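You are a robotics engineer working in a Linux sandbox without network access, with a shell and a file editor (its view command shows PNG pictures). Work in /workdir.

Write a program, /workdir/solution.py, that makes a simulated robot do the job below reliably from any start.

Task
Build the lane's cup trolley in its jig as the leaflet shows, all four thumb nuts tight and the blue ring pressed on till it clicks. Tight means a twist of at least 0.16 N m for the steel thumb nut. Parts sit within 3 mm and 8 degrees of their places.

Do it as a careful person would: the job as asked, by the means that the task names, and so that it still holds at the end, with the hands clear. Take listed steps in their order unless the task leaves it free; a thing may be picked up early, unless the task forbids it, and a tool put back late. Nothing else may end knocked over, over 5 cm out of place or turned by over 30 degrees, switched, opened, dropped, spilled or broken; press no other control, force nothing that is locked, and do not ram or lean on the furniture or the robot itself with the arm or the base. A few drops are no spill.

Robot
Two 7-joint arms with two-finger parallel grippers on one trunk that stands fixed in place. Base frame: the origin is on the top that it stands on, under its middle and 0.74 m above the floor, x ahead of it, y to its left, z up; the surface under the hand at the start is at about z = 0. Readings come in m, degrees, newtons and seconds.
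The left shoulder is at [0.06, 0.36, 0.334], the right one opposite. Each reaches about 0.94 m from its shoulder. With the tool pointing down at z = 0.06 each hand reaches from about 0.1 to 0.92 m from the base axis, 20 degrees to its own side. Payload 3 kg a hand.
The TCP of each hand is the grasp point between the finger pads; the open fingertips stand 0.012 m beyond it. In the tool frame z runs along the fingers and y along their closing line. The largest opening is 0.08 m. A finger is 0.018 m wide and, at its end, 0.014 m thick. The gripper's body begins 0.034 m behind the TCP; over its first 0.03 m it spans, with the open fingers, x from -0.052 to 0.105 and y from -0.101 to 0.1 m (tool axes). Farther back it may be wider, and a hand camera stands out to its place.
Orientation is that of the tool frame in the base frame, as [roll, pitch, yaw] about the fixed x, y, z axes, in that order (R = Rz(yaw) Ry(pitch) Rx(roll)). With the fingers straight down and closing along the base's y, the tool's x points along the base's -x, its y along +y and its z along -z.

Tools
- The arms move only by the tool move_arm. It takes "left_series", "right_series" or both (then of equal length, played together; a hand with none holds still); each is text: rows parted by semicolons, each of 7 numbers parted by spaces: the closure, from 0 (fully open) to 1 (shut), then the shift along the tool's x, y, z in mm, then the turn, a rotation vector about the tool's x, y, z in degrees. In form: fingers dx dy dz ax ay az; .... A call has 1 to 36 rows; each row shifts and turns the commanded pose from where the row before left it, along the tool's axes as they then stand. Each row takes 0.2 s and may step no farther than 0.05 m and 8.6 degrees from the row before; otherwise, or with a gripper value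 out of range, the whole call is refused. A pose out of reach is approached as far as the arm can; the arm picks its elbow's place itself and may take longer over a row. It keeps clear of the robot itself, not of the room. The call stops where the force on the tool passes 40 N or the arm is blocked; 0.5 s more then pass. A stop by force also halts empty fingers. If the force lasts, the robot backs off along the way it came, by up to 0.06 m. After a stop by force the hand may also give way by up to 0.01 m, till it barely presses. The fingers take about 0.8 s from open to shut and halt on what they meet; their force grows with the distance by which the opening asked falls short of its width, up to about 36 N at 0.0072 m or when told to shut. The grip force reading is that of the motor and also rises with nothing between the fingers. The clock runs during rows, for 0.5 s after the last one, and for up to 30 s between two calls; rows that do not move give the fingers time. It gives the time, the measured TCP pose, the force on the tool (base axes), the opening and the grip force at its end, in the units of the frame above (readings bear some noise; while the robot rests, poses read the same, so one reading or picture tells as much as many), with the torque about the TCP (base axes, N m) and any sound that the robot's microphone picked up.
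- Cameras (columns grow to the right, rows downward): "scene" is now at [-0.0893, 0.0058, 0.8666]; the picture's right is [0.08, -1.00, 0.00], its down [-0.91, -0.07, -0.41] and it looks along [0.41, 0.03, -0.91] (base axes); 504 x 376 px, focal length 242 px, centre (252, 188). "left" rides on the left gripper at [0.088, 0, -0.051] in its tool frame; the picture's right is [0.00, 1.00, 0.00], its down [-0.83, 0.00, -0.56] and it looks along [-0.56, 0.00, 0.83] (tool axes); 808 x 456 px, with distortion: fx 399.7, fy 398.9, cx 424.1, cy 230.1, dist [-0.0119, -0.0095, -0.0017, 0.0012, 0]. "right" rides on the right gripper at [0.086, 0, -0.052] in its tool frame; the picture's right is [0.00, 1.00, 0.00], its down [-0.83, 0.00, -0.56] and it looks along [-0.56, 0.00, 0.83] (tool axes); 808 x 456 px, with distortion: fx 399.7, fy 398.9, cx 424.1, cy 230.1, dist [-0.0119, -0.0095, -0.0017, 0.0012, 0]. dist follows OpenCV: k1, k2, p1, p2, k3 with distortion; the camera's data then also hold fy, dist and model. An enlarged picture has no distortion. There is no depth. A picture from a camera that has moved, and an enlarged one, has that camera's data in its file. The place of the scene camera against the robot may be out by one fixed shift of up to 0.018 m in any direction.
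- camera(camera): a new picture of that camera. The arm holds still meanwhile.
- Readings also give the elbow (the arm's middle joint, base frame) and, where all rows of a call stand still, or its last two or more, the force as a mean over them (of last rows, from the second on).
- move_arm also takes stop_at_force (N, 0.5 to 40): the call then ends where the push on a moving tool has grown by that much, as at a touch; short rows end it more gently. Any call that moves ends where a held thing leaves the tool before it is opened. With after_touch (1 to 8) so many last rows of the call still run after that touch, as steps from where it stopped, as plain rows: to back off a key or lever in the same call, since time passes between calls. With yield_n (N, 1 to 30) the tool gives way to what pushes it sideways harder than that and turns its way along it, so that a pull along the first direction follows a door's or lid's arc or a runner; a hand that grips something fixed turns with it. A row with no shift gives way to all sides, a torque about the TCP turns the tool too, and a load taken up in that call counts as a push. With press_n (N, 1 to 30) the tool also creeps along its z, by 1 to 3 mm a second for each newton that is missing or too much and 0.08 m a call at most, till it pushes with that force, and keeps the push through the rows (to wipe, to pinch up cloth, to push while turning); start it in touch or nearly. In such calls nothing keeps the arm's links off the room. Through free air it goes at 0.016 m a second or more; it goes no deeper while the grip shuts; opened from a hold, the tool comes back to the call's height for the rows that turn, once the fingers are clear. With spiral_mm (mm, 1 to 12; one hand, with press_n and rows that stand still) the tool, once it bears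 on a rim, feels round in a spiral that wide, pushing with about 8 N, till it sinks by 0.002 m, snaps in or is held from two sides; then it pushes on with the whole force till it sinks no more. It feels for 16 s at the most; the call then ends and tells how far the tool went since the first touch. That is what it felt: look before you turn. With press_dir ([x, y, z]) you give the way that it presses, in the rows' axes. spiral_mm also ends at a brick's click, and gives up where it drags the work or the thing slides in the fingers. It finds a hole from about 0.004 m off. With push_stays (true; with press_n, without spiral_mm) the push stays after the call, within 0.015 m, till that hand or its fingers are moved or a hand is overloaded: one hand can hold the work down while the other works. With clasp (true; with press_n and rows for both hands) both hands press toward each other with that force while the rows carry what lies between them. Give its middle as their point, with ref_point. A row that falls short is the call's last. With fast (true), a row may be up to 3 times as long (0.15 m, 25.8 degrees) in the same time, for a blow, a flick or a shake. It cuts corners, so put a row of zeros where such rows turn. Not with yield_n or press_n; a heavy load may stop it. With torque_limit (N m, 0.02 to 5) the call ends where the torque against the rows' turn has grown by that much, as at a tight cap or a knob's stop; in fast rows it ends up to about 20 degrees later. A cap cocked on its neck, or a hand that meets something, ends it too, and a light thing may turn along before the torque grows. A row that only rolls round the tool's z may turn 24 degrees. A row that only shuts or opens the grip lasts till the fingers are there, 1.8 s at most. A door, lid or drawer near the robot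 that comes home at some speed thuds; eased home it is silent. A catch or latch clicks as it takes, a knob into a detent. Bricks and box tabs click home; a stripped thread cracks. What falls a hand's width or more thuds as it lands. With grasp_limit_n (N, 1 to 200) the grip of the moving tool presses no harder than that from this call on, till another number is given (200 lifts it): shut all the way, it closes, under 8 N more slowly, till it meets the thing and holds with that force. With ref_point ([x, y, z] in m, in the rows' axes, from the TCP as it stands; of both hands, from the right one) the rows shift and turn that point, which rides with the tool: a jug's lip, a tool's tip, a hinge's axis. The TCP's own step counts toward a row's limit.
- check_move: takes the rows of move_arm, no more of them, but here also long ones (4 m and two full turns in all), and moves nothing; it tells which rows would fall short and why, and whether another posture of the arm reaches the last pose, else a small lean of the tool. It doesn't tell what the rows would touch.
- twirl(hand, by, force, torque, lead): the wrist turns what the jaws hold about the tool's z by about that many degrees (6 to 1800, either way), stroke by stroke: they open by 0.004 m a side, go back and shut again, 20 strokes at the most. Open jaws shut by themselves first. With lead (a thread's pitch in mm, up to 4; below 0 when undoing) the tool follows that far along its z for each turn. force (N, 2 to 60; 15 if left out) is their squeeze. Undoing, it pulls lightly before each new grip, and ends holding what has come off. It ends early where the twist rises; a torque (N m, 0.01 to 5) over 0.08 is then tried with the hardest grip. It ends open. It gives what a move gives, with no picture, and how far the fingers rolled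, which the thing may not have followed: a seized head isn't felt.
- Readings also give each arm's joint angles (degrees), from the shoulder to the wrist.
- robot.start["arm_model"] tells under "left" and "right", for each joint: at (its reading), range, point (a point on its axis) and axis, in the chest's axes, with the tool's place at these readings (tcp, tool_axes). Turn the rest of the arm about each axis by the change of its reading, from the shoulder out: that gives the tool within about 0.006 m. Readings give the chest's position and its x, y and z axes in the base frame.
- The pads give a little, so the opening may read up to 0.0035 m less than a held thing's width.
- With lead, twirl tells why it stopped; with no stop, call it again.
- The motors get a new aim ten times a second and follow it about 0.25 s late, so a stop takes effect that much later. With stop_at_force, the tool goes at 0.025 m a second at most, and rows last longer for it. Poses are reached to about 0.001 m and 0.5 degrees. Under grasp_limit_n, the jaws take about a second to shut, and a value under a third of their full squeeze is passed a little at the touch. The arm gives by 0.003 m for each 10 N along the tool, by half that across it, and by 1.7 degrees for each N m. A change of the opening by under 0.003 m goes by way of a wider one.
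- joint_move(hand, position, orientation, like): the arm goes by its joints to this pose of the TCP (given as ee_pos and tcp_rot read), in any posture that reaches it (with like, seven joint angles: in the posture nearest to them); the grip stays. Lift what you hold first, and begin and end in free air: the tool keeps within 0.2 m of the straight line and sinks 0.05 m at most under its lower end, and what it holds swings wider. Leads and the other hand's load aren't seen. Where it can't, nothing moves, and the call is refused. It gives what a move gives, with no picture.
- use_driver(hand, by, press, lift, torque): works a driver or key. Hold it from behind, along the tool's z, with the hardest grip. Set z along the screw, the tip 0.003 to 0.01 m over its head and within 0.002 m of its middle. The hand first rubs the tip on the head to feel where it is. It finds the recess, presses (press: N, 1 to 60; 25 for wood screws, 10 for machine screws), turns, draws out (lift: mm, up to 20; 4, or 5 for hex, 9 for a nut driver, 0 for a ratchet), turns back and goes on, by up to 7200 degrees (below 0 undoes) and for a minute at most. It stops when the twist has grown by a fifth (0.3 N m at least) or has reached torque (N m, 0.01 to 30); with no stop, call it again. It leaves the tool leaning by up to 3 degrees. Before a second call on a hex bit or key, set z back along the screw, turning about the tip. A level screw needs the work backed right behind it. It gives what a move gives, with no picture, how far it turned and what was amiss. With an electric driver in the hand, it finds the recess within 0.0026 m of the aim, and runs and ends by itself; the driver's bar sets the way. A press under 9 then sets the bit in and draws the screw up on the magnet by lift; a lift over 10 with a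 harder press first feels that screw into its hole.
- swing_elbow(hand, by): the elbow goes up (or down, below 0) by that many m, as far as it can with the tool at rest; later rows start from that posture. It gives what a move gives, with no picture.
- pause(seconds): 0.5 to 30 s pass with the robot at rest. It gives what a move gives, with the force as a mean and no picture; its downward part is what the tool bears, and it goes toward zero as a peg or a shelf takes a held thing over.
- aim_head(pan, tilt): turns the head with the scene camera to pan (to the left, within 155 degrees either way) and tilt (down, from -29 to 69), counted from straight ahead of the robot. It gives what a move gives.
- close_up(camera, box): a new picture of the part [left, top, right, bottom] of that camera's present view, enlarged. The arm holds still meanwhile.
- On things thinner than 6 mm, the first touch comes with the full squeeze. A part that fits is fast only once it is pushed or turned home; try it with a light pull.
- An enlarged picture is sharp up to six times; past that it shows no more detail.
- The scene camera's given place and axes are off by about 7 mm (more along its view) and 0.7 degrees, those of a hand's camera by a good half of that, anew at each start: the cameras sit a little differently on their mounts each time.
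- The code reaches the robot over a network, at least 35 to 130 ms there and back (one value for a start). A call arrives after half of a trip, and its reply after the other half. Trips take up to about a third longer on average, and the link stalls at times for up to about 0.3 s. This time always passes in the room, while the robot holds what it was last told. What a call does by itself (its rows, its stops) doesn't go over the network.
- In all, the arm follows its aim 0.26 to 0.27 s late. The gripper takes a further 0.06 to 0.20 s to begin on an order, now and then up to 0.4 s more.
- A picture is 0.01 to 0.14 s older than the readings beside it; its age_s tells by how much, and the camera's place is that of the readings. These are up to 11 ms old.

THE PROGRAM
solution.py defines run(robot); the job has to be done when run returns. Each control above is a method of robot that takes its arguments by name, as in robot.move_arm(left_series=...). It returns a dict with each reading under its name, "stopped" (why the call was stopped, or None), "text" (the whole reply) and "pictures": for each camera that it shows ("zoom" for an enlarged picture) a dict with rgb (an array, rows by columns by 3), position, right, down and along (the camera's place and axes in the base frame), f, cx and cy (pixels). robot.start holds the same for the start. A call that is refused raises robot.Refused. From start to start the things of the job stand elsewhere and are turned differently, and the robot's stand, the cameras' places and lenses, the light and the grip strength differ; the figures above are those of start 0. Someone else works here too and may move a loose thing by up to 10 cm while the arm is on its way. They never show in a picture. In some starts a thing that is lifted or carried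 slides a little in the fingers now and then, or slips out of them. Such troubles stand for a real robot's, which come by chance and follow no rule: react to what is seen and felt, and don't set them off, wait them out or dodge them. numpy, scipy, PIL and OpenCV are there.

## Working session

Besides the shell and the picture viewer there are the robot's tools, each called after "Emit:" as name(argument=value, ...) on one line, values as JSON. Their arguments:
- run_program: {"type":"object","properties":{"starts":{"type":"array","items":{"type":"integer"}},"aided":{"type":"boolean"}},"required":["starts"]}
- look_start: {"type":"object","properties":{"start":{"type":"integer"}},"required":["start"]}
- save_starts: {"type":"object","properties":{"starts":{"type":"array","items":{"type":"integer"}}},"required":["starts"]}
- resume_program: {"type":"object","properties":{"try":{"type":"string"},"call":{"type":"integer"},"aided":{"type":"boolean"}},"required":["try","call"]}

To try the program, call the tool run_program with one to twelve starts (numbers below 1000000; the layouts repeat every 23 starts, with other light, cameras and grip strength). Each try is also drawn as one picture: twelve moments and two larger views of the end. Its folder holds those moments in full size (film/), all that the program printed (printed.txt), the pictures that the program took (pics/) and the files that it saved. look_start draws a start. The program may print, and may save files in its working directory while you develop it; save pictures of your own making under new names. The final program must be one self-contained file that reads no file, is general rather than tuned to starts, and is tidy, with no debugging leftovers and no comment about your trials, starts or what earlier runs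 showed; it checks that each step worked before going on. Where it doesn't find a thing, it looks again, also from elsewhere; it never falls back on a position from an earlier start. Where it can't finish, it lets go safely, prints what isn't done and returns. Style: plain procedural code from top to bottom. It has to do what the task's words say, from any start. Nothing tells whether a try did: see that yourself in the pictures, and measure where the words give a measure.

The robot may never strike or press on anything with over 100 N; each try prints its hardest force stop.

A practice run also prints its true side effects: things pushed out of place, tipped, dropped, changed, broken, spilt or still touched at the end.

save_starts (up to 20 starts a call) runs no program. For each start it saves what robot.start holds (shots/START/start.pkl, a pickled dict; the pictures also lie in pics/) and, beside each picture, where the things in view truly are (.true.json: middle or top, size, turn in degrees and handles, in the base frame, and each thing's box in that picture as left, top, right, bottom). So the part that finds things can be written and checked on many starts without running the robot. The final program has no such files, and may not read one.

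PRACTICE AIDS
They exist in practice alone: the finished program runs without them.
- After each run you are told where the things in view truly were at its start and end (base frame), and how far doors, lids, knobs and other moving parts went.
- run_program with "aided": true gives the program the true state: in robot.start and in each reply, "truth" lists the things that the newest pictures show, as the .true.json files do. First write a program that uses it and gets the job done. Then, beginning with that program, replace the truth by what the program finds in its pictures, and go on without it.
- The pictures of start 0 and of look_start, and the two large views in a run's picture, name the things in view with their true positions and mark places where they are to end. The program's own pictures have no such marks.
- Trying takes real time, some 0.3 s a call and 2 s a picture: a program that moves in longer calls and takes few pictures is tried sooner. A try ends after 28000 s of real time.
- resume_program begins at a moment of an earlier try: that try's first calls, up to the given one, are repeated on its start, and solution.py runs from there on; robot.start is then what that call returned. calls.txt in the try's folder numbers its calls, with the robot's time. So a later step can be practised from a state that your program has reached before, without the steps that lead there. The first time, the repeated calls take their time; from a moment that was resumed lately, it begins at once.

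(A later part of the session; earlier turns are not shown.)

```bash
cd /workdir; cat src/10_head.py src/20_kin.py src/30_move.py
```

```text
"""Builds the cup trolley in its jig, in the order of the leaflet.

Lengths are in metres and angles in degrees. The jig's frame has x along the
chassis and y from the tag's socket toward the leaflet. A hand's yaw is the
compass direction in which its camera looks when the fingers point down.
"""
import cv2
import numpy as np
from scipy import ndimage
from scipy.optimize import least_squares
from scipy.spatial.transform import Rotation

# The arms.
SIDE = {"right": 1, "left": -1}
OTHER = {"right": "left", "left": "right"}
UPPER_ARM, FOREARM, KNEE, WRIST, FLANGE = 0.316, 0.384, 0.0825, 0.088, 0.207
PARK = np.array([38.0, -58.0, 0.0, 116.0, 0.0, 122.0, 0.0])
OPENING, FINGERTIP = 0.08, 0.012
HOVER = 0.125

# How far the hand can lean at the bench, toward its camera (below 0) and away from it.
LEANS = (0, 12, -12, 24, -21, -30, 45, 55)

# Balls that cover a right arm: link, x, y, z, radius.
BALLS = np.array([
    [0, 0, 0, -0.285, 0.104], [0, 0, 0, -0.225, 0.104], [0, 0, 0, -0.12, 0.066],
    [0, 0, 0.07, 0, 0.062], [0, 0, -0.07, 0, 0.062], [0, 0, 0, 0, 0.062],
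    [1, 0, 0, 0.11, 0.068], [1, 0, 0, 0.19, 0.06], [1, 0.01, 0, 0.27, 0.062],
    [1, KNEE, 0.055, UPPER_ARM, 0.058], [1, KNEE, -0.055, UPPER_ARM, 0.058],
    [2, 0, 0, -0.32, 0.066], [2, 0, 0, -0.24, 0.06], [2, 0, 0.04, -0.18, 0.052],
    [2, 0, 0.085, -0.09, 0.036], [2, 0, 0.08, 0, 0.05], [2, 0, 0.01, 0, 0.052],
    [3, 0, 0, -0.035, 0.05], [3, 0, 0, 0.03, 0.05], [3, 0, 0, 0.09, 0.048],
    [4, 0, 0.072, -0.067, 0.034], [4, 0, 0.036, -0.067, 0.034], [4, 0, 0, -0.067, 0.034],
    [4, 0, -0.036, -0.067, 0.034], [4, 0, -0.072, -0.067, 0.034],
    [4, 0, 0.085, -0.052, 0.022], [4, 0, -0.085, -0.052, 0.022],
    [4, -0.034, 0, -0.066, 0.019], [4, 0.045, 0, -0.08, 0.024], [4, 0.082, 0, -0.06, 0.024],
    [4, 0, 0, -0.002, 0.014]])
MAST = np.array([[0, 0, 0.02, 0.055], [0.045, 0, 0.08, 0.032], [0, 0, 0.08, 0.035], [-0.05, 0, 0.08, 0.035]]
                + [[-0.16 * s, 0, 0.09 + 0.74 * s, 0.024] for s in np.linspace(0, 1, 25)]
                + [[-0.13, 0, 0.86, 0.08]])

# The leaflet's stand and the wall behind it, from the foot of the leaflet.
LEAFLET_HEIGHT, LEAFLET_LEAN, LEAFLET_LENGTH, WALL_BEHIND = 0.265, 27.0, 0.42, 0.22

# The parts: width where they are gripped, radius and height, and the TCP's height over their foot.
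PARTS = {
    "clamp": dict(width=0.016, radius=0.0095, height=0.016, grip=0.0185),
    "tag": dict(width=0.014, radius=0.007, height=0.02, grip=0.02),
    "bush": dict(width=0.012, radius=0.0095, height=0.026, grip=0.022),
    "wheel": dict(width=0.032, radius=0.016, height=0.014, grip=0.015),
    "deck": dict(width=0.052, radius=0.026, height=0.015, grip=0.0185),
    "nut": dict(width=0.022, radius=0.0115, height=0.014, grip=0.0145),
    "ring": dict(width=0.06, radius=0.031, height=0.022, grip=0.019),
}

# The bench's colour, and each coloured part's range of hues and least saturation.
BENCH = np.array([0.45, 0.62, 0.61])
COLOURS = {"tag": (-15, 10, 0.33), "wheel": (11, 32, 0.33), "bush": (33, 95, 0.22), "clamp": (105, 150, 0.33),
           "ring": (211, 245, 0.3)}
CLAMP_LENGTH, DECK_DISC, DECK_HOLE, SOCKET = 0.052, 0.021, 0.0036, 0.0105
PLATE, CHASSIS = np.array([0.0994, 0.0595]), np.array([0.0746, 0.0396])
PLATE_TOP, CHASSIS_TOP, STUD_TOP, DECK_THICKNESS = 0.008, 0.016, 0.059, 0.005
STUDS = [(-0.0563, 0.0294), (0.0563, 0.0294), (-0.0563, -0.0294), (0.0563, -0.0294)]

# The leaflet's steps: part, its place in the jig, and its foot's height at the first touch and when seated.
STEPS = ([("clamp", (0, 0.01), 0.028, 0.016), ("tag", (0, -0.025), 0.022, 0.016)]
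         + [("bush", stud, STUD_TOP, 0.016) for stud in STUDS]
         + [("wheel", stud, 0.042, 0.022) for stud in STUDS]
         + [("deck", (0, 0), STUD_TOP, 0.042)]
         + [("nut", stud, STUD_TOP, 0.047) for stud in STUDS]
         + [("ring", (0, 0), 0.057, 0.047)])

# The nuts: the yaw, from the way that the arm points, at which a stroke begins; its length; the torque to reach.
WOUND_BACK, STROKE, NUT_PITCH, PROOF_TORQUE = {"left": 85, "right": 177}, 264, 0.0015, 0.2


# ---------------------------------------------------------------- geometry

def turn(axis, angle):
    """Rotation matrices about the x (0), y (1) or z (2) axis."""
    angle = np.radians(angle)
    i, j = (axis + 1) % 3, (axis + 2) % 3
    matrix = np.zeros(np.shape(angle) + (3, 3))
    matrix[..., axis, axis] = 1
    matrix[..., i, i] = matrix[..., j, j] = np.cos(angle)
    matrix[..., j, i] = np.sin(angle)
    matrix[..., i, j] = -np.sin(angle)
    return matrix


def pointing_down(yaw):
    return turn(2, yaw) @ np.diag([-1.0, 1.0, -1.0])


def yaw_of(axes):
    return np.degrees(np.arctan2(-axes[1, 0], -axes[0, 0]))


def wrap(angle, period=360.0):
    return (angle + period / 2) % period - period / 2


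def norm(vectors):
    return np.linalg.norm(vectors, axis=-1)


def unit(vectors):
    return vectors / np.maximum(norm(vectors), 1e-12)[..., None]


def at_height(point, z):
    return np.array([point[0], point[1], z])


def from_frame(frame, points):
    """Points given in a frame (x, y, yaw) on the bench, in base axes."""
    return np.asarray(points, float) @ turn(2, frame[2]).T + [frame[0], frame[1], 0]


def to_frame(frame, points):
    return (np.asarray(points, float) - [frame[0], frame[1], 0]) @ turn(2, frame[2])


# ---------------------------------------------------------------- postures

def links(job, hand, joints):
    """Origins and axes of the shoulder, upper arm, wrist, flange and tool."""
    side = SIDE[hand]
    column = turn(2, side * joints[..., 0])
    upper = column @ turn(1, joints[..., 1]) @ turn(2, side * joints[..., 2])
    fore = upper @ turn(1, joints[..., 3])
    rolled = fore @ turn(2, side * joints[..., 4])
    bent = rolled @ turn(1, joints[..., 5])
    tool = bent @ turn(2, side * joints[..., 6])
    shoulder = job["shoulder"][hand] + 0 * upper[..., 0]
    wrist = shoulder + upper @ [KNEE, 0, UPPER_ARM] + fore @ [-KNEE, 0, FOREARM]
    flange = wrist - WRIST * bent[..., 0]
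    tcp = flange + FLANGE * tool[..., 2]
    return np.stack([shoulder, shoulder, wrist, flange, tcp], -2), np.stack([column, upper, rolled, bent, tool], -3)


def ball_centres(job, hand, joints):
    origins, axes = links(job, hand, joints)
    link = BALLS[:, 0].astype(int)
    offsets = BALLS[:, 1:4] * [1, SIDE[hand], 1]
    return origins[..., link, :] + np.einsum("...kij,kj->...ki", axes[..., link, :, :], offsets)


def postures(job, hand, position, axes):
    """Joint angles for tool poses, by wrist branch, shoulder lean and last joint; nan where there are none."""
    side = SIDE[hand]
    last = np.arange(job["limits"][6, 0] + 8, job["limits"][6, 1] - 6, 6.0)
    bent = axes[..., None, :, :] @ turn(2, -side * last)
    reach = np.asarray(position)[..., None, :] - FLANGE * bent[..., 2] + WRIST * bent[..., 0] - job["shoulder"][hand]
    a, b = np.hypot(UPPER_ARM, KNEE), np.hypot(FOREARM, KNEE)
    found = []
    with np.errstate(invalid="ignore"):
        elbow = np.degrees(np.arccos((norm(reach) ** 2 - a * a - b * b) / (2 * a * b))
                           + np.arctan2(KNEE, UPPER_ARM) + np.arctan2(KNEE, FOREARM))
        in_fore = np.array([KNEE, 0, UPPER_ARM]) @ turn(1, elbow) + [-KNEE, 0, FOREARM]
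        in_bent = np.einsum("...i,...ij->...j", reach, bent)
        for branch in (1, -1):
            bend = np.degrees(branch * np.arccos(in_fore[..., 2] / np.hypot(in_bent[..., 0], in_bent[..., 2]))
                              - np.arctan2(in_bent[..., 0], in_bent[..., 2]))
            rolled = bent @ turn(1, -bend)
            in_rolled = np.einsum("...i,...ij->...j", reach, rolled) * np.sign(in_fore[..., :1])
            roll = -np.degrees(np.arctan2(in_rolled[..., 1], in_rolled[..., 0]))
            upper = rolled @ turn(2, -roll) @ turn(1, -elbow)
            for lean in (1, -1):
                found.append(np.stack([
                    side * np.degrees(np.arctan2(lean * upper[..., 1, 2], lean * upper[..., 0, 2])),
                    lean * np.degrees(np.arccos(np.clip(upper[..., 2, 2], -1, 1))),
                    side * np.degrees(np.arctan2(lean * upper[..., 2, 1], -lean * upper[..., 2, 0])),
                    elbow, side * roll, wrap(bend - 80) + 80, last + 0 * elbow], -1))
    return np.stack(found, 1).reshape(len(axes), 2, 2, len(last), 7)


def slack(job, joints):
    """How far each joint is from the end of its range."""
    return np.nan_to_num(np.minimum(joints - job["limits"][:, 0], job["limits"][:, 1] - joints), nan=-1)


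def swivel(job, hand, joints):
    """How far the elbow leans out of the upright plane through shoulder and wrist."""
    origins, axes = links(job, hand, joints)
    line = unit(origins[..., 2, :] - origins[..., 0, :])
    across = unit(np.cross(line, [0, 0, 1]))
    elbow = axes[..., 1, :, :] @ [KNEE, 0, UPPER_ARM]
    return np.abs(np.degrees(np.arctan2((elbow * across).sum(-1), (elbow * np.cross(across, line)).sum(-1))))


def room_gap(job, hand, joints):
    """Least distance of the arm from the leaflet, the wall and the bench."""
    centres = ball_centres(job, hand, joints)[..., 6:, :]
    along, back, up = np.moveaxis(to_frame(job["leaflet"], centres), -1, 0)
    lean = np.radians(LEAFLET_LEAN)
    outside = np.stack([up * np.sin(lean) - back * np.cos(lean), up - LEAFLET_HEIGHT, np.abs(along) - LEAFLET_LENGTH / 2])
    leaflet = np.maximum(outside.max(0), 0.8 * np.sqrt((np.maximum(outside, 0) ** 2).sum(0)))
    bench = np.where(BALLS[6:, 0] < 3, up - 0.08, 1)
    return (np.minimum(np.minimum(leaflet, WALL_BEHIND - back), bench) - BALLS[6:, 4]).min(-1)


def robot_gap(job, hand, joints):
    """Least distance of the arm from its own shoulder, the mast and the parked other arm."""
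    centres = ball_centres(job, hand, joints)
    other = ball_centres(job, OTHER[hand], PARK)
    fixed = np.vstack([MAST, np.c_[other, BALLS[:, 4]]])
    moving = centres[..., 6:, :]
    squared = (moving ** 2).sum(-1)[..., None] - 2 * moving @ fixed[:, :3].T + (fixed[:, :3] ** 2).sum(-1)
    outer = np.sqrt(np.maximum(squared, 0)) - BALLS[6:, 4, None] - fixed[:, 3]
    own = norm(centres[..., 15:, None, :] - centres[..., None, :8, :]) - BALLS[15:, 4, None] - BALLS[:8, 4]
    folded = norm(centres[..., 20:, None, :] - centres[..., None, 11:15, :]) - BALLS[20:, 4, None] - BALLS[11:15, 4]
    return np.minimum(np.minimum(outer.min((-1, -2)), own.min((-1, -2))), folded.min((-1, -2)) + 0.02)


def posture_cost(job, hand, joints):
    """Low for an upright elbow with room to spare; infinite for a posture that can't be had."""
    cost = np.full(joints.shape[:-1], np.inf)
    spare = slack(job, joints)
    valid = (spare.min(-1) > 2.5) & (np.abs(joints[..., 4]) < 100)
    valid[valid] = swivel(job, hand, joints[valid]) < 70
    joints, spare = joints[valid], spare[valid]
    room, robot = room_gap(job, hand, joints), robot_gap(job, hand, joints)
    cost[valid] = np.where(
        (room > 0.004) & (robot > 0.002),
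        swivel(job, hand, joints) * 0.6 + (np.maximum(0, 14 - spare) ** 2).sum(-1) * 0.15
        + np.maximum(0, 0.04 - room) * 1500 + np.maximum(0, 0.04 - robot) * 1500
        + np.maximum(0, 40 - joints[:, 3]) + np.maximum(0, np.abs(joints[:, 4]) - 45) * 0.2
        + np.maximum(0, np.abs(joints[:, 2]) - 90) * 0.2,
        np.inf)
    return cost


def ranked_postures(job, hand, targets, axes, rise, penalty):
    """The best posture for each tool pose from which the tool can go straight down by `rise`.

    Gives (cost, hand, index of the pose, joint angles before going down), best first.
    """
    allowed = np.flatnonzero(np.isfinite(penalty))
    targets, axes = np.broadcast_to(targets, (len(axes), 3))[allowed], axes[allowed]
    if not len(allowed):
        return []
    high = postures(job, hand, targets + [0, 0, rise], axes)
    cost = posture_cost(job, hand, high)
    for share in (0.5, 0) if rise else ():
        low = postures(job, hand, targets + [0, 0, share * rise], axes)
        crossed = np.abs(low[:, :, ::-1] - high).sum(-1) < np.abs(low - high).sum(-1)
        low = np.where(crossed[..., None], low[:, :, ::-1], low)
        low[~np.isfinite(cost)] = np.nan
        cost = np.maximum(cost, posture_cost(job, hand, low))
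    cost = cost + 0.04 * np.nan_to_num(np.abs(high - joint_angles(job, hand)).sum(-1))
    cost, high = cost.reshape(len(allowed), -1), high.reshape(len(allowed), -1, 7)
    options = [(cost[i, k] + penalty[allowed[i]], hand, allowed[i], high[i, k]) for i, k in enumerate(cost.argmin(1))]
    return sorted((option for option in options if np.isfinite(option[0])), key=lambda option: option[0])


def way_is_clear(job, hand, start, end):
    """Whether the straight way in joint space keeps off the room, the robot and the work."""
    way = np.linspace(start, end, 30)
    tcp = links(job, hand, way)[0][:, 4]
    lowest = (ball_centres(job, hand, way)[:, 17:, 2] - BALLS[17:, 4]).min(1)
    room, robot = room_gap(job, hand, way), robot_gap(job, hand, way)
    line = unit(tcp[-1] - tcp[0])
    stray = norm(np.cross(tcp - tcp[0], line)) if line.any() else norm(tcp - tcp[0])
    return (room.min() > min(0.025, room[0] - 0.003, room[-1] - 0.003)
            and robot.min() > min(0.012, robot[0] - 0.003, robot[-1] - 0.003)
            and lowest.min() > min(0.1, lowest[0] - 0.004, lowest[-1] - 0.004)
            and tcp[:, 2].min() > min(tcp[0, 2], tcp[-1, 2]) - 0.035 and stray.max() < 0.17)


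def route(job, hand, start, end):
    """Postures to pass through on the way to `end`, or None."""
    if way_is_clear(job, hand, start, end):
        return [end]
    rng = np.random.default_rng(0)
    for attempt in range(600):
        spread = 8 + attempt / 12
        shares = np.sort(rng.uniform(0.1, 0.9, 1 + attempt // 200))
        stops = [start + share * (end - start) + rng.normal(0, spread, 7) for share in shares]
        legs = [start] + stops + [end]
        if all(slack(job, stop).min() > 8 for stop in stops) and all(
                way_is_clear(job, hand, a, b) for a, b in zip(legs, legs[1:])):
            return legs[1:]
    return None


def joint_angles(job, hand):
    return np.array(job["now"][hand + "_joint angles"], float)


# ---------------------------------------------------------------- moving

def tool_pose(job, hand):
    now = job["now"]
    return np.array(now[hand + "_ee_pos"]), Rotation.from_euler("xyz", now[hand + "_tcp_rot"], degrees=True).as_matrix()


def note(job, hand, reply):
    """Keeps the readings, and the pose from which the hand's next rows will count."""
    job["now"] = reply
    if reply["stopped"] or "commanded pose is now the measured one" in reply["text"]:
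        job["aim"][hand] = tool_pose(job, hand)
    return reply


def series(job, hand, position, axes, step):
    """Rows that take the commanded pose straight to another."""
    start, present = job["aim"][hand]
    rotation = Rotation.from_matrix(present.T @ axes).as_rotvec(degrees=True)
    count = int(max(1, np.ceil(norm(position - start) / step), np.ceil(norm(rotation) / 7)))
    rows = []
    for _ in range(count):
        shift = present.T @ (position - start) / count * 1000
        rows.append(" ".join(f"{value:.3f}" for value in (job["closure"][hand], *shift, *rotation / count)))
        present = present @ Rotation.from_rotvec(rotation / count, degrees=True).as_matrix()
    return ";".join(rows)


def slide(robot, job, hand, position, axes=None, step=0.02, **options):
    """A short straight move of the tool."""
    axes = job["aim"][hand][1] if axes is None else axes
    rows = series(job, hand, position, axes, step)
    job["aim"][hand] = position, axes
    return note(job, hand, robot.move_arm(**{hand + "_series": rows}, **options))


def line_up(robot, job, hand, position, axes):
    """A straight move, after which the aim is corrected by what the arm missed."""
    slide(robot, job, hand, position, axes)
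    for _ in range(2):
        reached, turned = tool_pose(job, hand)
        if norm((position - reached)[:2]) < 0.0005 and abs(wrap(yaw_of(axes) - yaw_of(turned))) < 0.3:
            break
        aim, aim_axes = job["aim"][hand]
        slide(robot, job, hand, aim + at_height(position - reached, 0), turn(2, yaw_of(axes) - yaw_of(turned)) @ aim_axes)


def stay(robot, job, hand, count=1, **options):
    rows = ";".join([f"{job['closure'][hand]:.3f} 0 0 0 0 0 0"] * count)
    return note(job, hand, robot.move_arm(**{hand + "_series": rows}, **options))


def set_fingers(robot, job, hand, width, **options):
    job["closure"][hand] = float(np.clip(1 - width / OPENING, 0, 1))
    return stay(robot, job, hand, **options)[hand + "_grip_width"]


def back_out(robot, job, hand, height=HOVER):
    """Draws the tool straight up to a height."""
    position = job["aim"][hand][0]
    if position[2] < height - 0.002:
        slide(robot, job, hand, at_height(position, height))


def swing(robot, job, hand, joints, splits=2):
    """One leg by the joints, taken in halves if the robot won't take it whole; tells whether it got there."""
    origins, axes = links(job, hand, joints)
    orientation = Rotation.from_matrix(axes[4]).as_euler("xyz", degrees=True)
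    try:
        reply = robot.joint_move(hand=hand, position=origins[4].tolist(), orientation=orientation.tolist(),
                                 like=joints.tolist())
    except robot.Refused:
        return (splits > 0 and swing(robot, job, hand, (joint_angles(job, hand) + joints) / 2, splits - 1)
                and swing(robot, job, hand, joints, splits - 1))
    job["aim"][hand] = origins[4], axes[4]
    return not note(job, hand, reply)["stopped"]


def travel(robot, job, hand, joints):
    """Takes the arm through free air to a posture; tells whether it got there."""
    stops = route(job, hand, joint_angles(job, hand), joints)
    return stops is not None and all(swing(robot, job, hand, stop) for stop in stops)


def park(robot, job, hand):
    """Folds the arm up out of the other's way and out of the scene camera's view."""
    if norm(tool_pose(job, hand)[0] - links(job, hand, PARK)[0][4]) < 0.03:
        return
    back_out(robot, job, hand)
    for _ in range(3):
        if travel(robot, job, hand, PARK):
            return
        slide(robot, job, hand, job["aim"][hand][0] + [0, 0, 0.05])
    raise RuntimeError(f"the {hand} arm can't be folded away")


def reach(robot, job, hands, targets, axes, rise, penalty, limit=np.inf):
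    """Brings a hand to `rise` before the handiest of the tool poses; gives the hand and the pose's index."""
    options = [(cost + 25 * (hand != hands[0]), hand, index, joints)
               for hand in hands for cost, _, index, joints in ranked_postures(job, hand, targets, axes, rise, penalty)]
    targets, failed = np.broadcast_to(targets, (len(axes), 3)), []
    for cost, hand, index, joints in sorted(options, key=lambda option: option[0]):
        if cost > limit or len(failed) > 10:
            break
        if any(hand == tried and np.trace(axes[index].T @ near) > 2.85 for tried, near in failed):
            continue
        park(robot, job, OTHER[hand])
        if travel(robot, job, hand, joints):
            rows = series(job, hand, targets[index], axes[index], 0.02)
            if not rise or "every row is in reach" in robot.check_move(**{hand + "_series": rows})["text"]:
                return hand, index
        failed.append((hand, axes[index]))
    return None, None


# ---------------------------------------------------------------- room for the fingers

def grid(xs, ys):
    return np.stack(np.meshgrid(xs, ys, [0.0], indexing="ij"), -1).reshape(-1, 3)


def posts_of(kind, foot, axes):
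    """A part as upright posts: x, y, top, radius."""
    part = PARTS[kind]
    if kind == "deck":
        sheet = grid(np.linspace(-0.067, 0.067, 12), np.linspace(-0.032, 0.032, 6)) + [0, 0, DECK_THICKNESS]
        return np.c_[foot + np.vstack([[0, 0, part["height"]], sheet]) @ axes.T, [part["radius"]] + [0.009] * len(sheet)]
    middles = foot + (grid(np.linspace(-0.018, 0.018, 4) if kind == "clamp" else [0], [0]) + middle_of(kind)) @ axes.T
    radius = part["radius"] if axes[2, 2] > 0.9 else np.hypot(part["radius"], part["height"] / 2)
    top = (foot + outline_of(kind) @ axes.T)[:, 2].max()
    return np.array([(x, y, top, radius) for x, y, _ in middles])


def obstacles(job, without=None):
    """Posts for the jig, what is built in it and the loose things."""
    jig = job["jig"]
    plate = grid(np.linspace(-0.093, 0.093, 16), np.linspace(-0.0525, 0.0525, 9)) + [0, 0, 0.014]
    studs = [(*stud, STUD_TOP) for stud in STUDS]
    posts = [np.c_[from_frame(jig, plate), [0.009] * len(plate)], np.c_[from_frame(jig, studs), [0.004] * 4]]
    posts += [posts_of(kind, from_frame(jig, (*place, seat)), turn(2, jig[2])) for kind, place, _, seat in job["built"]]
    posts += [thing["clutter"] if thing is without else posts_of(thing["kind"], thing["foot"], thing["axes"])
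              for thing in job["things"]]
    return np.vstack(posts)


def hand_gap(posts, targets, axes, width):
    """Least distance of the gripper from the posts on its way down to each tool pose."""
    targets = np.broadcast_to(targets, (len(axes), 3))
    posts = np.vstack([posts * [1, 1, share, 1] for share in (1, 0.5)])
    x, y, z = np.einsum("npi,nij->jnp", posts[:, :3] - targets[:, None], axes)
    half, gaps = np.reshape(width, (-1, 1)) / 2, []
    for x_from, x_to, y_from, y_to, front in [(-0.0095, 0.0095, half, half + 0.015, FINGERTIP),
                                              (-0.011, 0.011, half, half + 0.027, -0.01),
                                              (-0.034, 0.034, 0, 0.102, -0.034),
                                              (-0.053, 0, 0, 0.06, -0.047),
                                              (0, 0.075, 0, 0.05, -0.034),
                                              (0, 0.106, 0, 0.05, -0.045)]:
        beside = np.hypot(np.maximum(0, np.maximum(x_from - x, x - x_to)),
                          np.maximum(0, np.maximum(y_from - np.abs(y), np.abs(y) - y_to))) - posts[:, 3]
        gaps.append(np.maximum(beside, 2 * (z - front - posts[:, 3] * np.abs(axes[:, 2, :1]))).min(1))
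    return np.min(gaps, 0)


def lowest_tcp(axes):
    """How high over the bench the TCP must stay with the hand leaning like this."""
    corners = np.array([[0.009, 0, FINGERTIP], [-0.009, 0, FINGERTIP], [-0.053, 0, -0.047], [0.106, 0, -0.045]])
    return 0.0015 - (axes[..., 2, :] @ corners.T).min(-1)


def crowding(posts, targets, axes, width):
    """A cost for each tool pose that grows as the gripper comes near other things."""
    gap = hand_gap(posts, targets, axes, width)
    return np.where(gap > -0.004, 1e5 * np.maximum(0, 0.012 - gap) ** 2 + 3e4 * np.maximum(0, 0.002 - gap), np.inf)
```

```bash
cd /workdir; cat src/40_see.py src/45_parts.py
```

```text
# ---------------------------------------------------------------- pictures

def balanced(rgb):
    """A picture with its colours scaled so that the bench has a set colour."""
    rgb = rgb.astype(np.float32) / 255
    coarse = cv2.blur(rgb, (5, 5))[::4, ::4].copy()
    hue, saturation, value = np.moveaxis(cv2.cvtColor(coarse, cv2.COLOR_RGB2HSV), -1, 0)
    bench = coarse[(np.abs(hue - 170) < 35) & (saturation > 0.15) & (value > 0.15)]
    if len(bench) < 200:
        return rgb
    tint = np.median(bench / bench.sum(1, keepdims=True), 0)
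    return (rgb * BENCH / tint / np.percentile(bench.sum(1), 70)).astype(np.float32)


def view_of(picture, rgb):
    """A balanced picture with its camera, and its pixels sorted by colour."""
    u, _, v = np.linalg.svd(np.array([picture["right"], picture["down"], picture["along"]]).T)
    smooth = cv2.GaussianBlur(rgb, (0, 0), 0.9)
    hue, saturation, value = np.moveaxis(cv2.cvtColor(smooth, cv2.COLOR_RGB2HSV), -1, 0)
    hue = wrap(hue - 150) + 150
    colours = {kind: (hue > low) & (hue < high) & (saturation > least) & (value > 0.08)
               for kind, (low, high, least) in COLOURS.items()}
    coloured = np.any(list(colours.values()), 0)
    teal = (np.minimum(smooth[..., 1], smooth[..., 2]) - smooth[..., 0]) / np.maximum(value, 0.05)
    bench = (np.clip((teal - 0.09) / 0.1, 0, 1) * ~coloured).astype(np.float32)
    return dict(rgb=smooth, value=value.copy(), colours=colours, bench=bench, grey=(1 - bench) * ~coloured,
                place=np.array(picture["position"], float), axes=u @ v, f=picture["f"],
                centre=np.array([picture["cx"], picture["cy"]]), clear_rows=len(rgb))


def remounted(view, fix):
    """The view with its camera shifted and turned in its own axes."""
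    return dict(view, place=view["place"] + view["axes"] @ fix[:3],
                axes=view["axes"] @ Rotation.from_rotvec(fix[3:]).as_matrix())


def stitched(tiles):
    """One view from enlarged pictures that a camera took without moving."""
    f = tiles[0]["f"]
    corners = np.array([[-tile["cx"] * f / tile["f"], -tile["cy"] * f / tile["f"]] for tile in tiles])
    size = (corners.max(0) - corners.min(0)).astype(int) + tiles[0]["rgb"].shape[1::-1]
    canvas = np.zeros((size[1], size[0], 3), np.float32)
    for tile, corner in zip(tiles, corners - corners.min(0)):
        shift = np.c_[np.eye(2) * f / tile["f"], corner]
        cv2.warpAffine(balanced(tile["rgb"]), shift, tuple(size.tolist()), canvas, borderMode=cv2.BORDER_TRANSPARENT)
    return view_of(dict(tiles[0], cx=-corners[:, 0].min(), cy=-corners[:, 1].min()), canvas)


def project(view, points):
    seen = (points - view["place"]) @ view["axes"]
    return view["centre"] + view["f"] * seen[..., :2] / np.maximum(seen[..., 2:], 1e-3)


def on_level(view, pixels, z):
    """Where the rays through pixels meet a level plane."""
    slopes = (np.asarray(pixels, float) - view["centre"]) / view["f"]
    rays = slopes @ view["axes"][:, :2].T + view["axes"][:, 2]
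    return view["place"] + rays * (z - view["place"][2]) / np.minimum(rays[..., 2:], -1e-6)


def in_picture(view, pixels, margin=1):
    return ((pixels >= margin) & (pixels <= np.array(view["value"].shape[::-1]) - 1 - margin)).all(-1)


def sample(image, pixels):
    """The image's values at an array of pixels, two levels deep; 0 outside."""
    return cv2.remap(image, pixels.astype(np.float32), None, cv2.INTER_LINEAR)


def from_above(view, middle, half, cell, z):
    """A level grid about a point, and the view's bench, grey and value layers over it."""
    steps = np.arange(-round(half / cell), round(half / cell) + 1) * cell
    points = grid(steps, steps).reshape(len(steps), len(steps), 3) + at_height(middle, z)
    pixels = project(view, points)
    return (points, *(sample(view[layer], pixels) for layer in ("bench", "grey", "value")))


def mean_over(layer, cell, radius, inside):
    """The layer's mean over a shape, given as a test on x and y, centred on each cell."""
    steps = np.arange(-round(radius / cell), round(radius / cell) + 1) * cell
    kernel = inside(*np.meshgrid(steps, steps, indexing="ij")).astype(np.float32)
    return cv2.filter2D(layer.astype(np.float32), -1, kernel / kernel.sum(), borderType=cv2.BORDER_CONSTANT)


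def ring_mean(layer, cell, inner, outer, heading=0, spread=181):
    return mean_over(layer, cell, outer, lambda x, y: (np.hypot(x, y) >= inner) & (np.hypot(x, y) <= outer)
                     & (np.abs(wrap(np.degrees(np.arctan2(y, x)) - heading)) < spread))


def beyond_box(x, y, yaw, half):
    """How far points lie outside a turned rectangle."""
    cos, sin = np.cos(np.radians(yaw)), np.sin(np.radians(yaw))
    return np.maximum(np.abs(x * cos + y * sin) - half[0], np.abs(y * cos - x * sin) - half[1])


def peaks(score, least, size):
    found = np.argwhere((score > least) & (score == ndimage.maximum_filter(score, size)))
    return sorted(map(tuple, found), key=lambda cell: -score[cell])


def circle(radius, z, count=24):
    angles = np.linspace(0, 2 * np.pi, count, endpoint=False)
    return np.c_[radius * np.cos(angles), radius * np.sin(angles), np.full(count, z)]


# ---------------------------------------------------------------- the jig and the leaflet

def find_jig(view, middle, half, cell, yaws):
    """The best match for a dark frame with bench around it and the chassis in it: score and frame."""
    points, bench, grey, value = from_above(view, middle, half, cell, PLATE_TOP)
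    dark = grey * np.clip((0.55 - value) / 0.15, 0, 1)
    best = (-np.inf, None)
    for yaw in yaws:
        score = (mean_over(dark, cell, 0.14, lambda x, y: np.abs(beyond_box(x, y, yaw, PLATE) + 0.007) < 0.006)
                 + mean_over(bench, cell, 0.14, lambda x, y: np.abs(beyond_box(x, y, yaw, PLATE) - 0.007) < 0.006)
                 - mean_over(bench, cell, 0.14, lambda x, y: beyond_box(x, y, yaw, CHASSIS) < 0))
        at = np.unravel_index(score.argmax(), score.shape)
        best = max(best, (score[at], (*points[at][:2], yaw)), key=lambda match: match[0])
    return best


def find_leaflet(view, jig):
    """The frame at the middle of the leaflet's foot, which runs along one side of the jig; or None."""
    along, out = np.arange(-0.4, 0.4, 0.002), np.arange(0.07, 0.4, 0.002)
    best = (0.5, None)
    for yaw in jig[2] + np.arange(-8, 9, 2.0)[:, None] + [0, 180]:
        for frame in ((jig[0], jig[1], heading) for heading in yaw):
            pixels = project(view, from_frame(frame, grid(along, out)).reshape(len(along), len(out), 3))
            bench, paper = sample(view["bench"], pixels), sample(view["grey"] * (view["value"] > 0.4), pixels)
            step = np.minimum(np.roll(bench, 3, 1), np.roll(paper, -2, 1))[:, 3:-3]
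            step = ndimage.uniform_filter(step, (round(LEAFLET_LENGTH / 0.002), 3), mode="constant")
            i, j = np.unravel_index(step.argmax(), step.shape)
            if step[i, j] > best[0]:
                best = step[i, j], (*from_frame(frame, [along[i], out[j + 3], 0])[:2], wrap(frame[2]))
    return best[1]


def on_leaflet(job, view, point):
    """Whether the camera sees the leaflet where it would see this point."""
    camera, point = to_frame(job["leaflet"], [view["place"], point])
    normal = turn(0, -LEAFLET_LEAN) @ [0, 1, 0]
    share = -(camera @ normal) / ((point - camera) @ normal)
    hit = camera + share * (point - camera)
    return 0 < share < 1.05 and abs(hit[0]) < LEAFLET_LENGTH / 2 + 0.005 and hit[2] < LEAFLET_HEIGHT + 0.01


def box_edges(half, z, count=30):
    """Points on a level rectangle, with their outward normals."""
    shares = np.linspace(-0.92, 0.92, count)
    points = np.vstack([grid(shares, [1]), grid(shares, [-1]), grid([1], shares), grid([-1], shares)])
    return points * [*half, 0] + [0, 0, z], np.repeat([[0, 1, 0], [0, -1, 0], [1, 0, 0], [-1, 0, 0]], count, 0)


def find_edges(view, points, normals, signs, reach):
    """The sharpest edge across each point: its pixel, the direction across it, and whether it is plain to see.

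    A sign says that the outside is the brighter (1), the darker (-1) or either (0).
    """
    pixels = project(view, points)
    across = unit(project(view, points + 1e-4 * np.cross(normals, [0, 0, 1])) - pixels)[:, ::-1] * [-1, 1]
    across *= np.sign(((project(view, points + 1e-4 * normals) - pixels) * across).sum(1))[:, None]
    steps = np.arange(-reach - 0.5, reach + 0.6, 0.5)
    strips = pixels[:, None] + steps[:, None] * across[:, None]
    slope = np.gradient(sample(view["rgb"], strips), axis=1)
    slope = np.where(signs[:, None] == 0, norm(slope) / np.sqrt(3), slope[..., 1] * signs[:, None])
    rows, top = np.arange(len(points)), slope[:, 1:-1].argmax(1) + 1
    before, peak, after = (slope[rows, top + k] for k in (-1, 0, 1))
    offsets = steps[top] + 0.5 * np.clip(0.5 * (before - after) / np.minimum(before - 2 * peak + after, -1e-9), -1, 1)
    return pixels + offsets[:, None] * across, across, (peak > 0.006) & in_picture(view, strips, 3).all(1)


def fit_edges(views, guess, place, prior, reaches):
    """Fits a model's numbers to the edges in some views; gives them and the share of the edges that agree.

    place(numbers, view) gives the view as it is to be read, and the model's points, normals, signs and visibility.
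    """
    def misses(numbers):
        placed = (place(numbers, view) for view in views)
        return np.concatenate([((project(view, points) - pixels) * across).sum(1)[plain]
                               for (view, points, *_), (pixels, across, plain) in zip(placed, edges)])

    numbers = np.array(guess, float)
    for reach in reaches:
        edges, expected = [], 0
        for view in views:
            view, points, normals, signs, visible = place(numbers, view)
            pixels, across, plain = find_edges(view, points, normals, signs, reach)
            edges.append((pixels, across, plain & visible))
            expected += (visible & in_picture(view, project(view, points), 6)).sum()
        numbers = least_squares(lambda x: np.r_[misses(x), (x - guess) * prior], numbers, x_scale=1e-3,
                                loss="cauchy", f_scale=max(0.4, reach / 6), max_nfev=20).x
    return numbers, (np.abs(misses(numbers)) < 0.8).sum() / max(expected, 40)


def place_jig(numbers, view):
    """The plate's and the chassis's edges for a camera fix, the plate's frame and the chassis's."""
    view = remounted(view, numbers[:6])
    plate, chassis = ((x, y, np.degrees(yaw)) for x, y, yaw in (numbers[6:9], numbers[6:9] + numbers[9:12]))
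    (rim, normals), top = box_edges(PLATE, PLATE_TOP), box_edges(CHASSIS, CHASSIS_TOP)[0]
    points = np.vstack([from_frame(plate, rim), from_frame(chassis, top)])
    normals, signs = np.tile(normals @ turn(2, plate[2]).T, (2, 1)), np.repeat([1, -1], len(rim))
    return view, points, normals, signs, (signs < 0) | (((view["place"] - points) * normals).sum(1) < 0)


def socket_first(views, jig):
    """The jig's frame, turned round if the tag's socket shows at the other side of the chassis."""
    frames, matches = [jig, (jig[0], jig[1], wrap(jig[2] + 180))], []
    for frame in frames:
        rim = from_frame(frame, circle(SOCKET, STEPS[1][2], 48) + [*STEPS[1][1], 0])
        found = [(view, *find_edges(view, rim, unit(rim - rim.mean(0)), np.zeros(48), 4)) for view in views]
        matches.append(sum((plain & (norm(pixels - project(view, rim)) < 1.2)).sum() for view, pixels, _, plain in found))
    log('socket', matches)  # dev
    return frames[int(matches[1] > 1.5 * matches[0])]


def fit_jig(views, jig):
    """A hand camera's fix and the chassis's frame from views of the jig, or None."""
    matches = [find_jig(view, jig, 0.18, 0.002, jig[2] + np.arange(-4, 5, 2.0)) for view in views]
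    views = [(view, frame) for view, (score, frame) in zip(views, matches) if score > 1.1]
    if len(views) < 3:
        return None
    shifts = np.vstack([np.c_[-view["axes"][:2], np.eye(2)] for view, _ in views] + [0.05 * np.eye(3, 5)])
    start = np.linalg.lstsq(shifts, np.r_[np.ravel([frame[:2] for _, frame in views]), 0, 0, 0], rcond=None)[0]
    guess = np.r_[start[:3], 0, 0, 0, start[3:], np.radians(np.mean([frame[2] for _, frame in views])), 0, 0, 0]
    prior = np.r_[[30] * 3, [60] * 3, [1] * 3, [300, 300, 30]]
    numbers, share = fit_edges([view for view, _ in views], guess, place_jig, prior, (9, 6, 4, 2, 2))
    x, y, yaw = numbers[6:9] + numbers[9:12]
    log('jig fit', numbers * 1000, np.degrees(yaw), share, len(views))  # dev
    if share < 0.35:
        return None
    return numbers[:6], socket_first([remounted(view, numbers[:6]) for view, _ in views], (x, y, np.degrees(yaw)))



# ---------------------------------------------------------------- the loose parts

def loose(kind, foot, axes, miss, contour=None):
    """A part on the bench; `miss` tells by how much its picture differs from what it should be."""
    return dict(kind=kind, foot=foot, axes=axes, miss=miss, contour=contour, tries=0, clutter=np.zeros((0, 4)))


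def middle_of(kind):
    return np.array([0, 0, PARTS[kind]["height"] / 2])


def centre_of(thing):
    return thing["foot"] + thing["axes"] @ middle_of(thing["kind"])


def outline_of(kind):
    """Points whose hull is the part, in its own axes."""
    part = PARTS[kind]
    if kind == "clamp":
        return np.vstack([grid([-1, 1], [-1, 1]) * [CLAMP_LENGTH / 2, part["width"] / 2, 0] + [0, 0, z]
                          for z in (0, part["height"])])
    if kind == "bush":
        return np.vstack([circle(part["radius"], 0), circle(part["radius"], 0.005), circle(0.006, part["height"])])
    return np.vstack([circle(part["width"] / 2, 0), circle(part["width"] / 2, part["height"])])


def fit_outline(view, contour, points, guess, pose, prior=0):
    """Fits the numbers of pose(numbers) = (foot, axes) so that the points' hull matches a contour.

    Gives the numbers and the mismatch in metres.
    """
    directions = circle(1, 0)[:, :2].T
    seen = (contour @ directions).max(0)
    pixel = norm(pose(guess)[0] - view["place"]) / view["f"]

    def misses(numbers):
        foot, axes = pose(numbers)
        pixels = np.clip(project(view, foot + points @ axes.T), 0, view["value"].shape[::-1])
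        miss = (pixels @ directions).max(0) - seen
        return miss - np.clip(miss.mean(), -1, 1.5)

    numbers = least_squares(lambda x: np.r_[misses(x), (x - guess) * prior], guess, x_scale="jac", loss="soft_l1",
                            max_nfev=25).x
    return numbers, np.sqrt(np.mean(misses(numbers) ** 2)) * pixel


def standing(numbers):
    return at_height(numbers, 0), turn(2, np.degrees(numbers[2]) if len(numbers) > 2 else 0)


def patches(view, kind):
    """Contours of the patches that have this part's colour."""
    mask = view["colours"][kind].astype(np.uint8)
    if kind != "ring":
        mask = cv2.morphologyEx(mask, cv2.MORPH_OPEN, np.ones((3, 3)))
    mask = cv2.morphologyEx(mask, cv2.MORPH_CLOSE, np.ones((5, 5)))
    contours = cv2.findContours(mask, cv2.RETR_EXTERNAL, cv2.CHAIN_APPROX_NONE)[0]
    return [contour[:, 0].astype(np.float32) for contour in contours]


def find_coloured(view, kind):
    """Patches of a part's colour and of about its size."""
    least = 0.3 * np.prod(np.sort(np.ptp(outline_of(kind), axis=0))[:2])
    for contour in patches(view, kind):
        depth = (on_level(view, contour.mean(0), 0.01) - view["place"]) @ view["axes"][:, 2]
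        if depth > 1.5 or not least < cv2.contourArea(cv2.convexHull(contour)) * (depth / view["f"]) ** 2 < 0.006:
            continue
        flat = on_level(view, contour, PARTS[kind]["height"] / 2)[:, :2]
        guess = flat.mean(0)
        if kind == "clamp":
            long_way = np.linalg.svd(flat - guess, full_matrices=False)[2][0]
            guess = np.r_[guess, np.arctan2(long_way[1], long_way[0])]
        numbers, miss = fit_outline(view, contour, outline_of(kind), guess, standing)
        yield loose(kind, *standing(numbers), miss, contour)


def holes_on_top(view, clamp):
    """Whether the clamp shows its two holes in its upper face."""
    top = np.vstack([circle(radius, PARTS["clamp"]["height"], 12) for radius in (0.001, 0.0025)])
    spots = np.array([top + [x, 0, 0] for x in (-0.016, 0.016, -0.006, 0.006)])
    shades = np.percentile(sample(view["value"], project(view, clamp["foot"] + spots @ clamp["axes"].T)), 15, axis=1)
    log('   holes', shades)  # dev
    return shades[:2].mean() < 0.75 * shades[2:].mean()


def settle_coloured(view, thing):
    """Lays a part on its side if that matches its picture better."""
    kind, points = thing["kind"], outline_of(thing["kind"])
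    tipped = turn(0, 90) if kind == "clamp" else turn(1, 99.5 if kind == "bush" else 90)

    def lying(numbers):
        axes = turn(2, np.degrees(numbers[2])) @ tipped
        return at_height(numbers[:2] - (axes @ middle_of(kind))[:2], -(points @ axes[2]).min()), axes

    numbers, miss = min((fit_outline(view, thing["contour"], points, np.r_[thing["foot"][:2], heading], lying)
                         for heading in np.radians(np.arange(0, 360, 45))), key=lambda fit: fit[1])
    log('   standing', thing['miss'] * 1000, 'lying', miss * 1000, np.degrees(numbers[2]))  # dev
    if not holes_on_top(view, thing) if kind == "clamp" else miss < 0.75 * thing["miss"]:
        thing["foot"], thing["axes"] = lying(numbers)
        thing["miss"] = miss


def find_nuts(view, middle, half, cell):
    """Grey discs with bench around them."""
    top = circle(PARTS["nut"]["width"] / 2, PARTS["nut"]["height"], 48)
    points, bench, grey, _ = from_above(view, middle, half, cell, top[0, 2])
    face = np.min([ring_mean(grey, cell, 0.005, 0.0095, heading, 31) for heading in range(0, 360, 60)], 0)
    score = face * ring_mean(bench, cell, 0.0125, 0.016)

    def place(numbers, _):
        return view, top + at_height(numbers, 0), circle(1, 0, 48), np.zeros(48), np.ones(48, bool)

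    for at in peaks(score, 0.4, round(0.02 / cell)):
        numbers, share = fit_edges([view], points[at][:2], place, 300, (3, 2))
        miss = 0.003 * (1 - share) + 0.004 * (1 - score[at])
        if miss < 0.003:
            yield loose("nut", at_height(numbers, 0), np.eye(3), miss)


def find_decks(view, middle, half):
    """Black discs in the middle of a light oblong."""
    cell = 0.002
    points, _, grey, value = from_above(view, middle, half, cell, 0.018)
    sheet = np.min([ring_mean(value * grey, cell, 0.028, 0.036, heading, 31) for heading in range(0, 360, 60)], 0)
    score = (1 - ring_mean(value, cell, 0, 0.019) / np.maximum(sheet, 0.02)) * (ring_mean(grey, cell, 0, 0.036) > 0.8)
    for at in peaks(score, 0.25, 25):
        points_near, _, grey, value = from_above(view, points[at], 0.09, cell, 0.01)
        light = grey * (value > 0.6 * sheet[at])
        x, y = np.moveaxis(points_near[..., :2] - points[at][:2], -1, 0)
        beyond = [beyond_box(x, y, yaw, CHASSIS) for yaw in range(180)]
        match = [light[np.abs(far + 0.006) < 0.006].mean() - light[np.abs(far - 0.006) < 0.006].mean() for far in beyond]
        if max(match) > 0.3:
            yield loose("deck", at_height(points[at], 0.004), turn(2, np.argmax(match)), 0.0)


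def fit_deck(views, foot, axes, prior):
    """The deck's foot and axes from its edges, its holes and its black disc, with the share of them that agree."""
    rim, outward = box_edges(CHASSIS, DECK_THICKNESS)
    rounds = [circle(DECK_DISC, PARTS["deck"]["height"], 48)]
    rounds += [circle(DECK_HOLE, DECK_THICKNESS, 12) + [*stud, 0] for stud in STUDS]
    points = np.vstack([rim] + rounds)
    normals = np.vstack([outward] + [unit(round_ - round_.mean(0)) for round_ in rounds])
    signs = np.repeat([0, 1, 0], [len(rim), 48, 48])

    def pose(numbers):
        return foot + numbers[:3], Rotation.from_rotvec(numbers[3:]).as_matrix() @ axes

    def place(numbers, view):
        origin, turned = pose(numbers)
        placed = origin + points @ turned.T
        return view, placed, normals @ turned.T, signs, project(view, placed)[:, 1] < view["clear_rows"]

    numbers, share = fit_edges(views, np.zeros(6), place, prior, (16, 12, 8, 5, 3, 2, 2))
    return *pose(numbers), share


def hidden_by_work(job, view, thing):
    """Whether what looks like a loose part is a part of the work, the robot or a drawing in the leaflet."""
    top = thing["foot"] + [0, 0, 0.012]
    level = 0.03 if thing["kind"] in ("clamp", "tag", "bush", "wheel") else 0.056
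    x, y, _ = to_frame(job["jig"], on_level(view, project(view, top), level))
    on_plate = (np.abs(to_frame(job["jig"], top)[:2]) < PLATE).all()
    by_arm = min(norm((top - shoulder)[:2]) for shoulder in job["shoulder"].values()) < 0.11
    return (on_plate or beyond_box(x, y, 0, CHASSIS) < 0.003 or by_arm or on_leaflet(job, view, top)
            or to_frame(job["leaflet"], top)[1] > WALL_BEHIND)


def in_plain_view(view, thing, margin):
    """Whether all of a part lies in the picture and clear of the fingers."""
    pixels = project(view, thing["foot"] + outline_of(thing["kind"]) @ thing["axes"].T)
    return in_picture(view, pixels, margin).all() and pixels[:, 1].max() < view["clear_rows"] - margin


def find_things(job, view, middle, half, cell):
    """The loose parts that a view shows about a point."""
    decks = [deck for deck in find_decks(view, middle, half) if not hidden_by_work(job, view, deck)][:1]
    nuts = [nut for nut in find_nuts(view, middle, half, cell) if all(
        beyond_box(*(nut["foot"] - deck["foot"])[:2], yaw_of(-deck["axes"]), CHASSIS) > 0.004 for deck in decks)]
    others = nuts + [thing for kind in COLOURS for thing in find_coloured(view, kind)]
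    things = []
    for thing in decks + sorted(others, key=lambda thing: thing["miss"]):
        if (np.abs(thing["foot"] - middle)[:2].max() < half and in_plain_view(view, thing, 3)
                and not hidden_by_work(job, view, thing)
                and all(norm(thing["foot"] - other["foot"]) > 0.012 for other in things)):
            things.append(thing)
    return things


def clutter_round(view, thing):
    """Posts for the dark, low things near a part, such as the deck's rest."""
    points, _, _, value = from_above(view, thing["foot"], 0.06, 0.001, 0.01)
    pixels = project(view, points)
    red, green, blue = np.moveaxis(cv2.blur(sample(view["rgb"], pixels), (3, 3)), -1, 0)
    own = np.zeros(view["value"].shape, np.float32)
    hull = cv2.convexHull(project(view, thing["foot"] + outline_of(thing["kind"]) @ thing["axes"].T).astype(np.int32))
    cv2.fillConvexPoly(own, hull, 1)
    own = cv2.dilate(own, np.ones((9, 9)))
    own[int(view["clear_rows"]):] = 1
    dark = (red > 0.93 * green) & (blue > 1.02 * green) & (value < 0.4) & (sample(own, pixels) == 0)
    posts = points[::2, ::2][ndimage.binary_erosion(dark, iterations=2)[::2, ::2]]
    return np.c_[posts, np.full(len(posts), 0.002)]
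```

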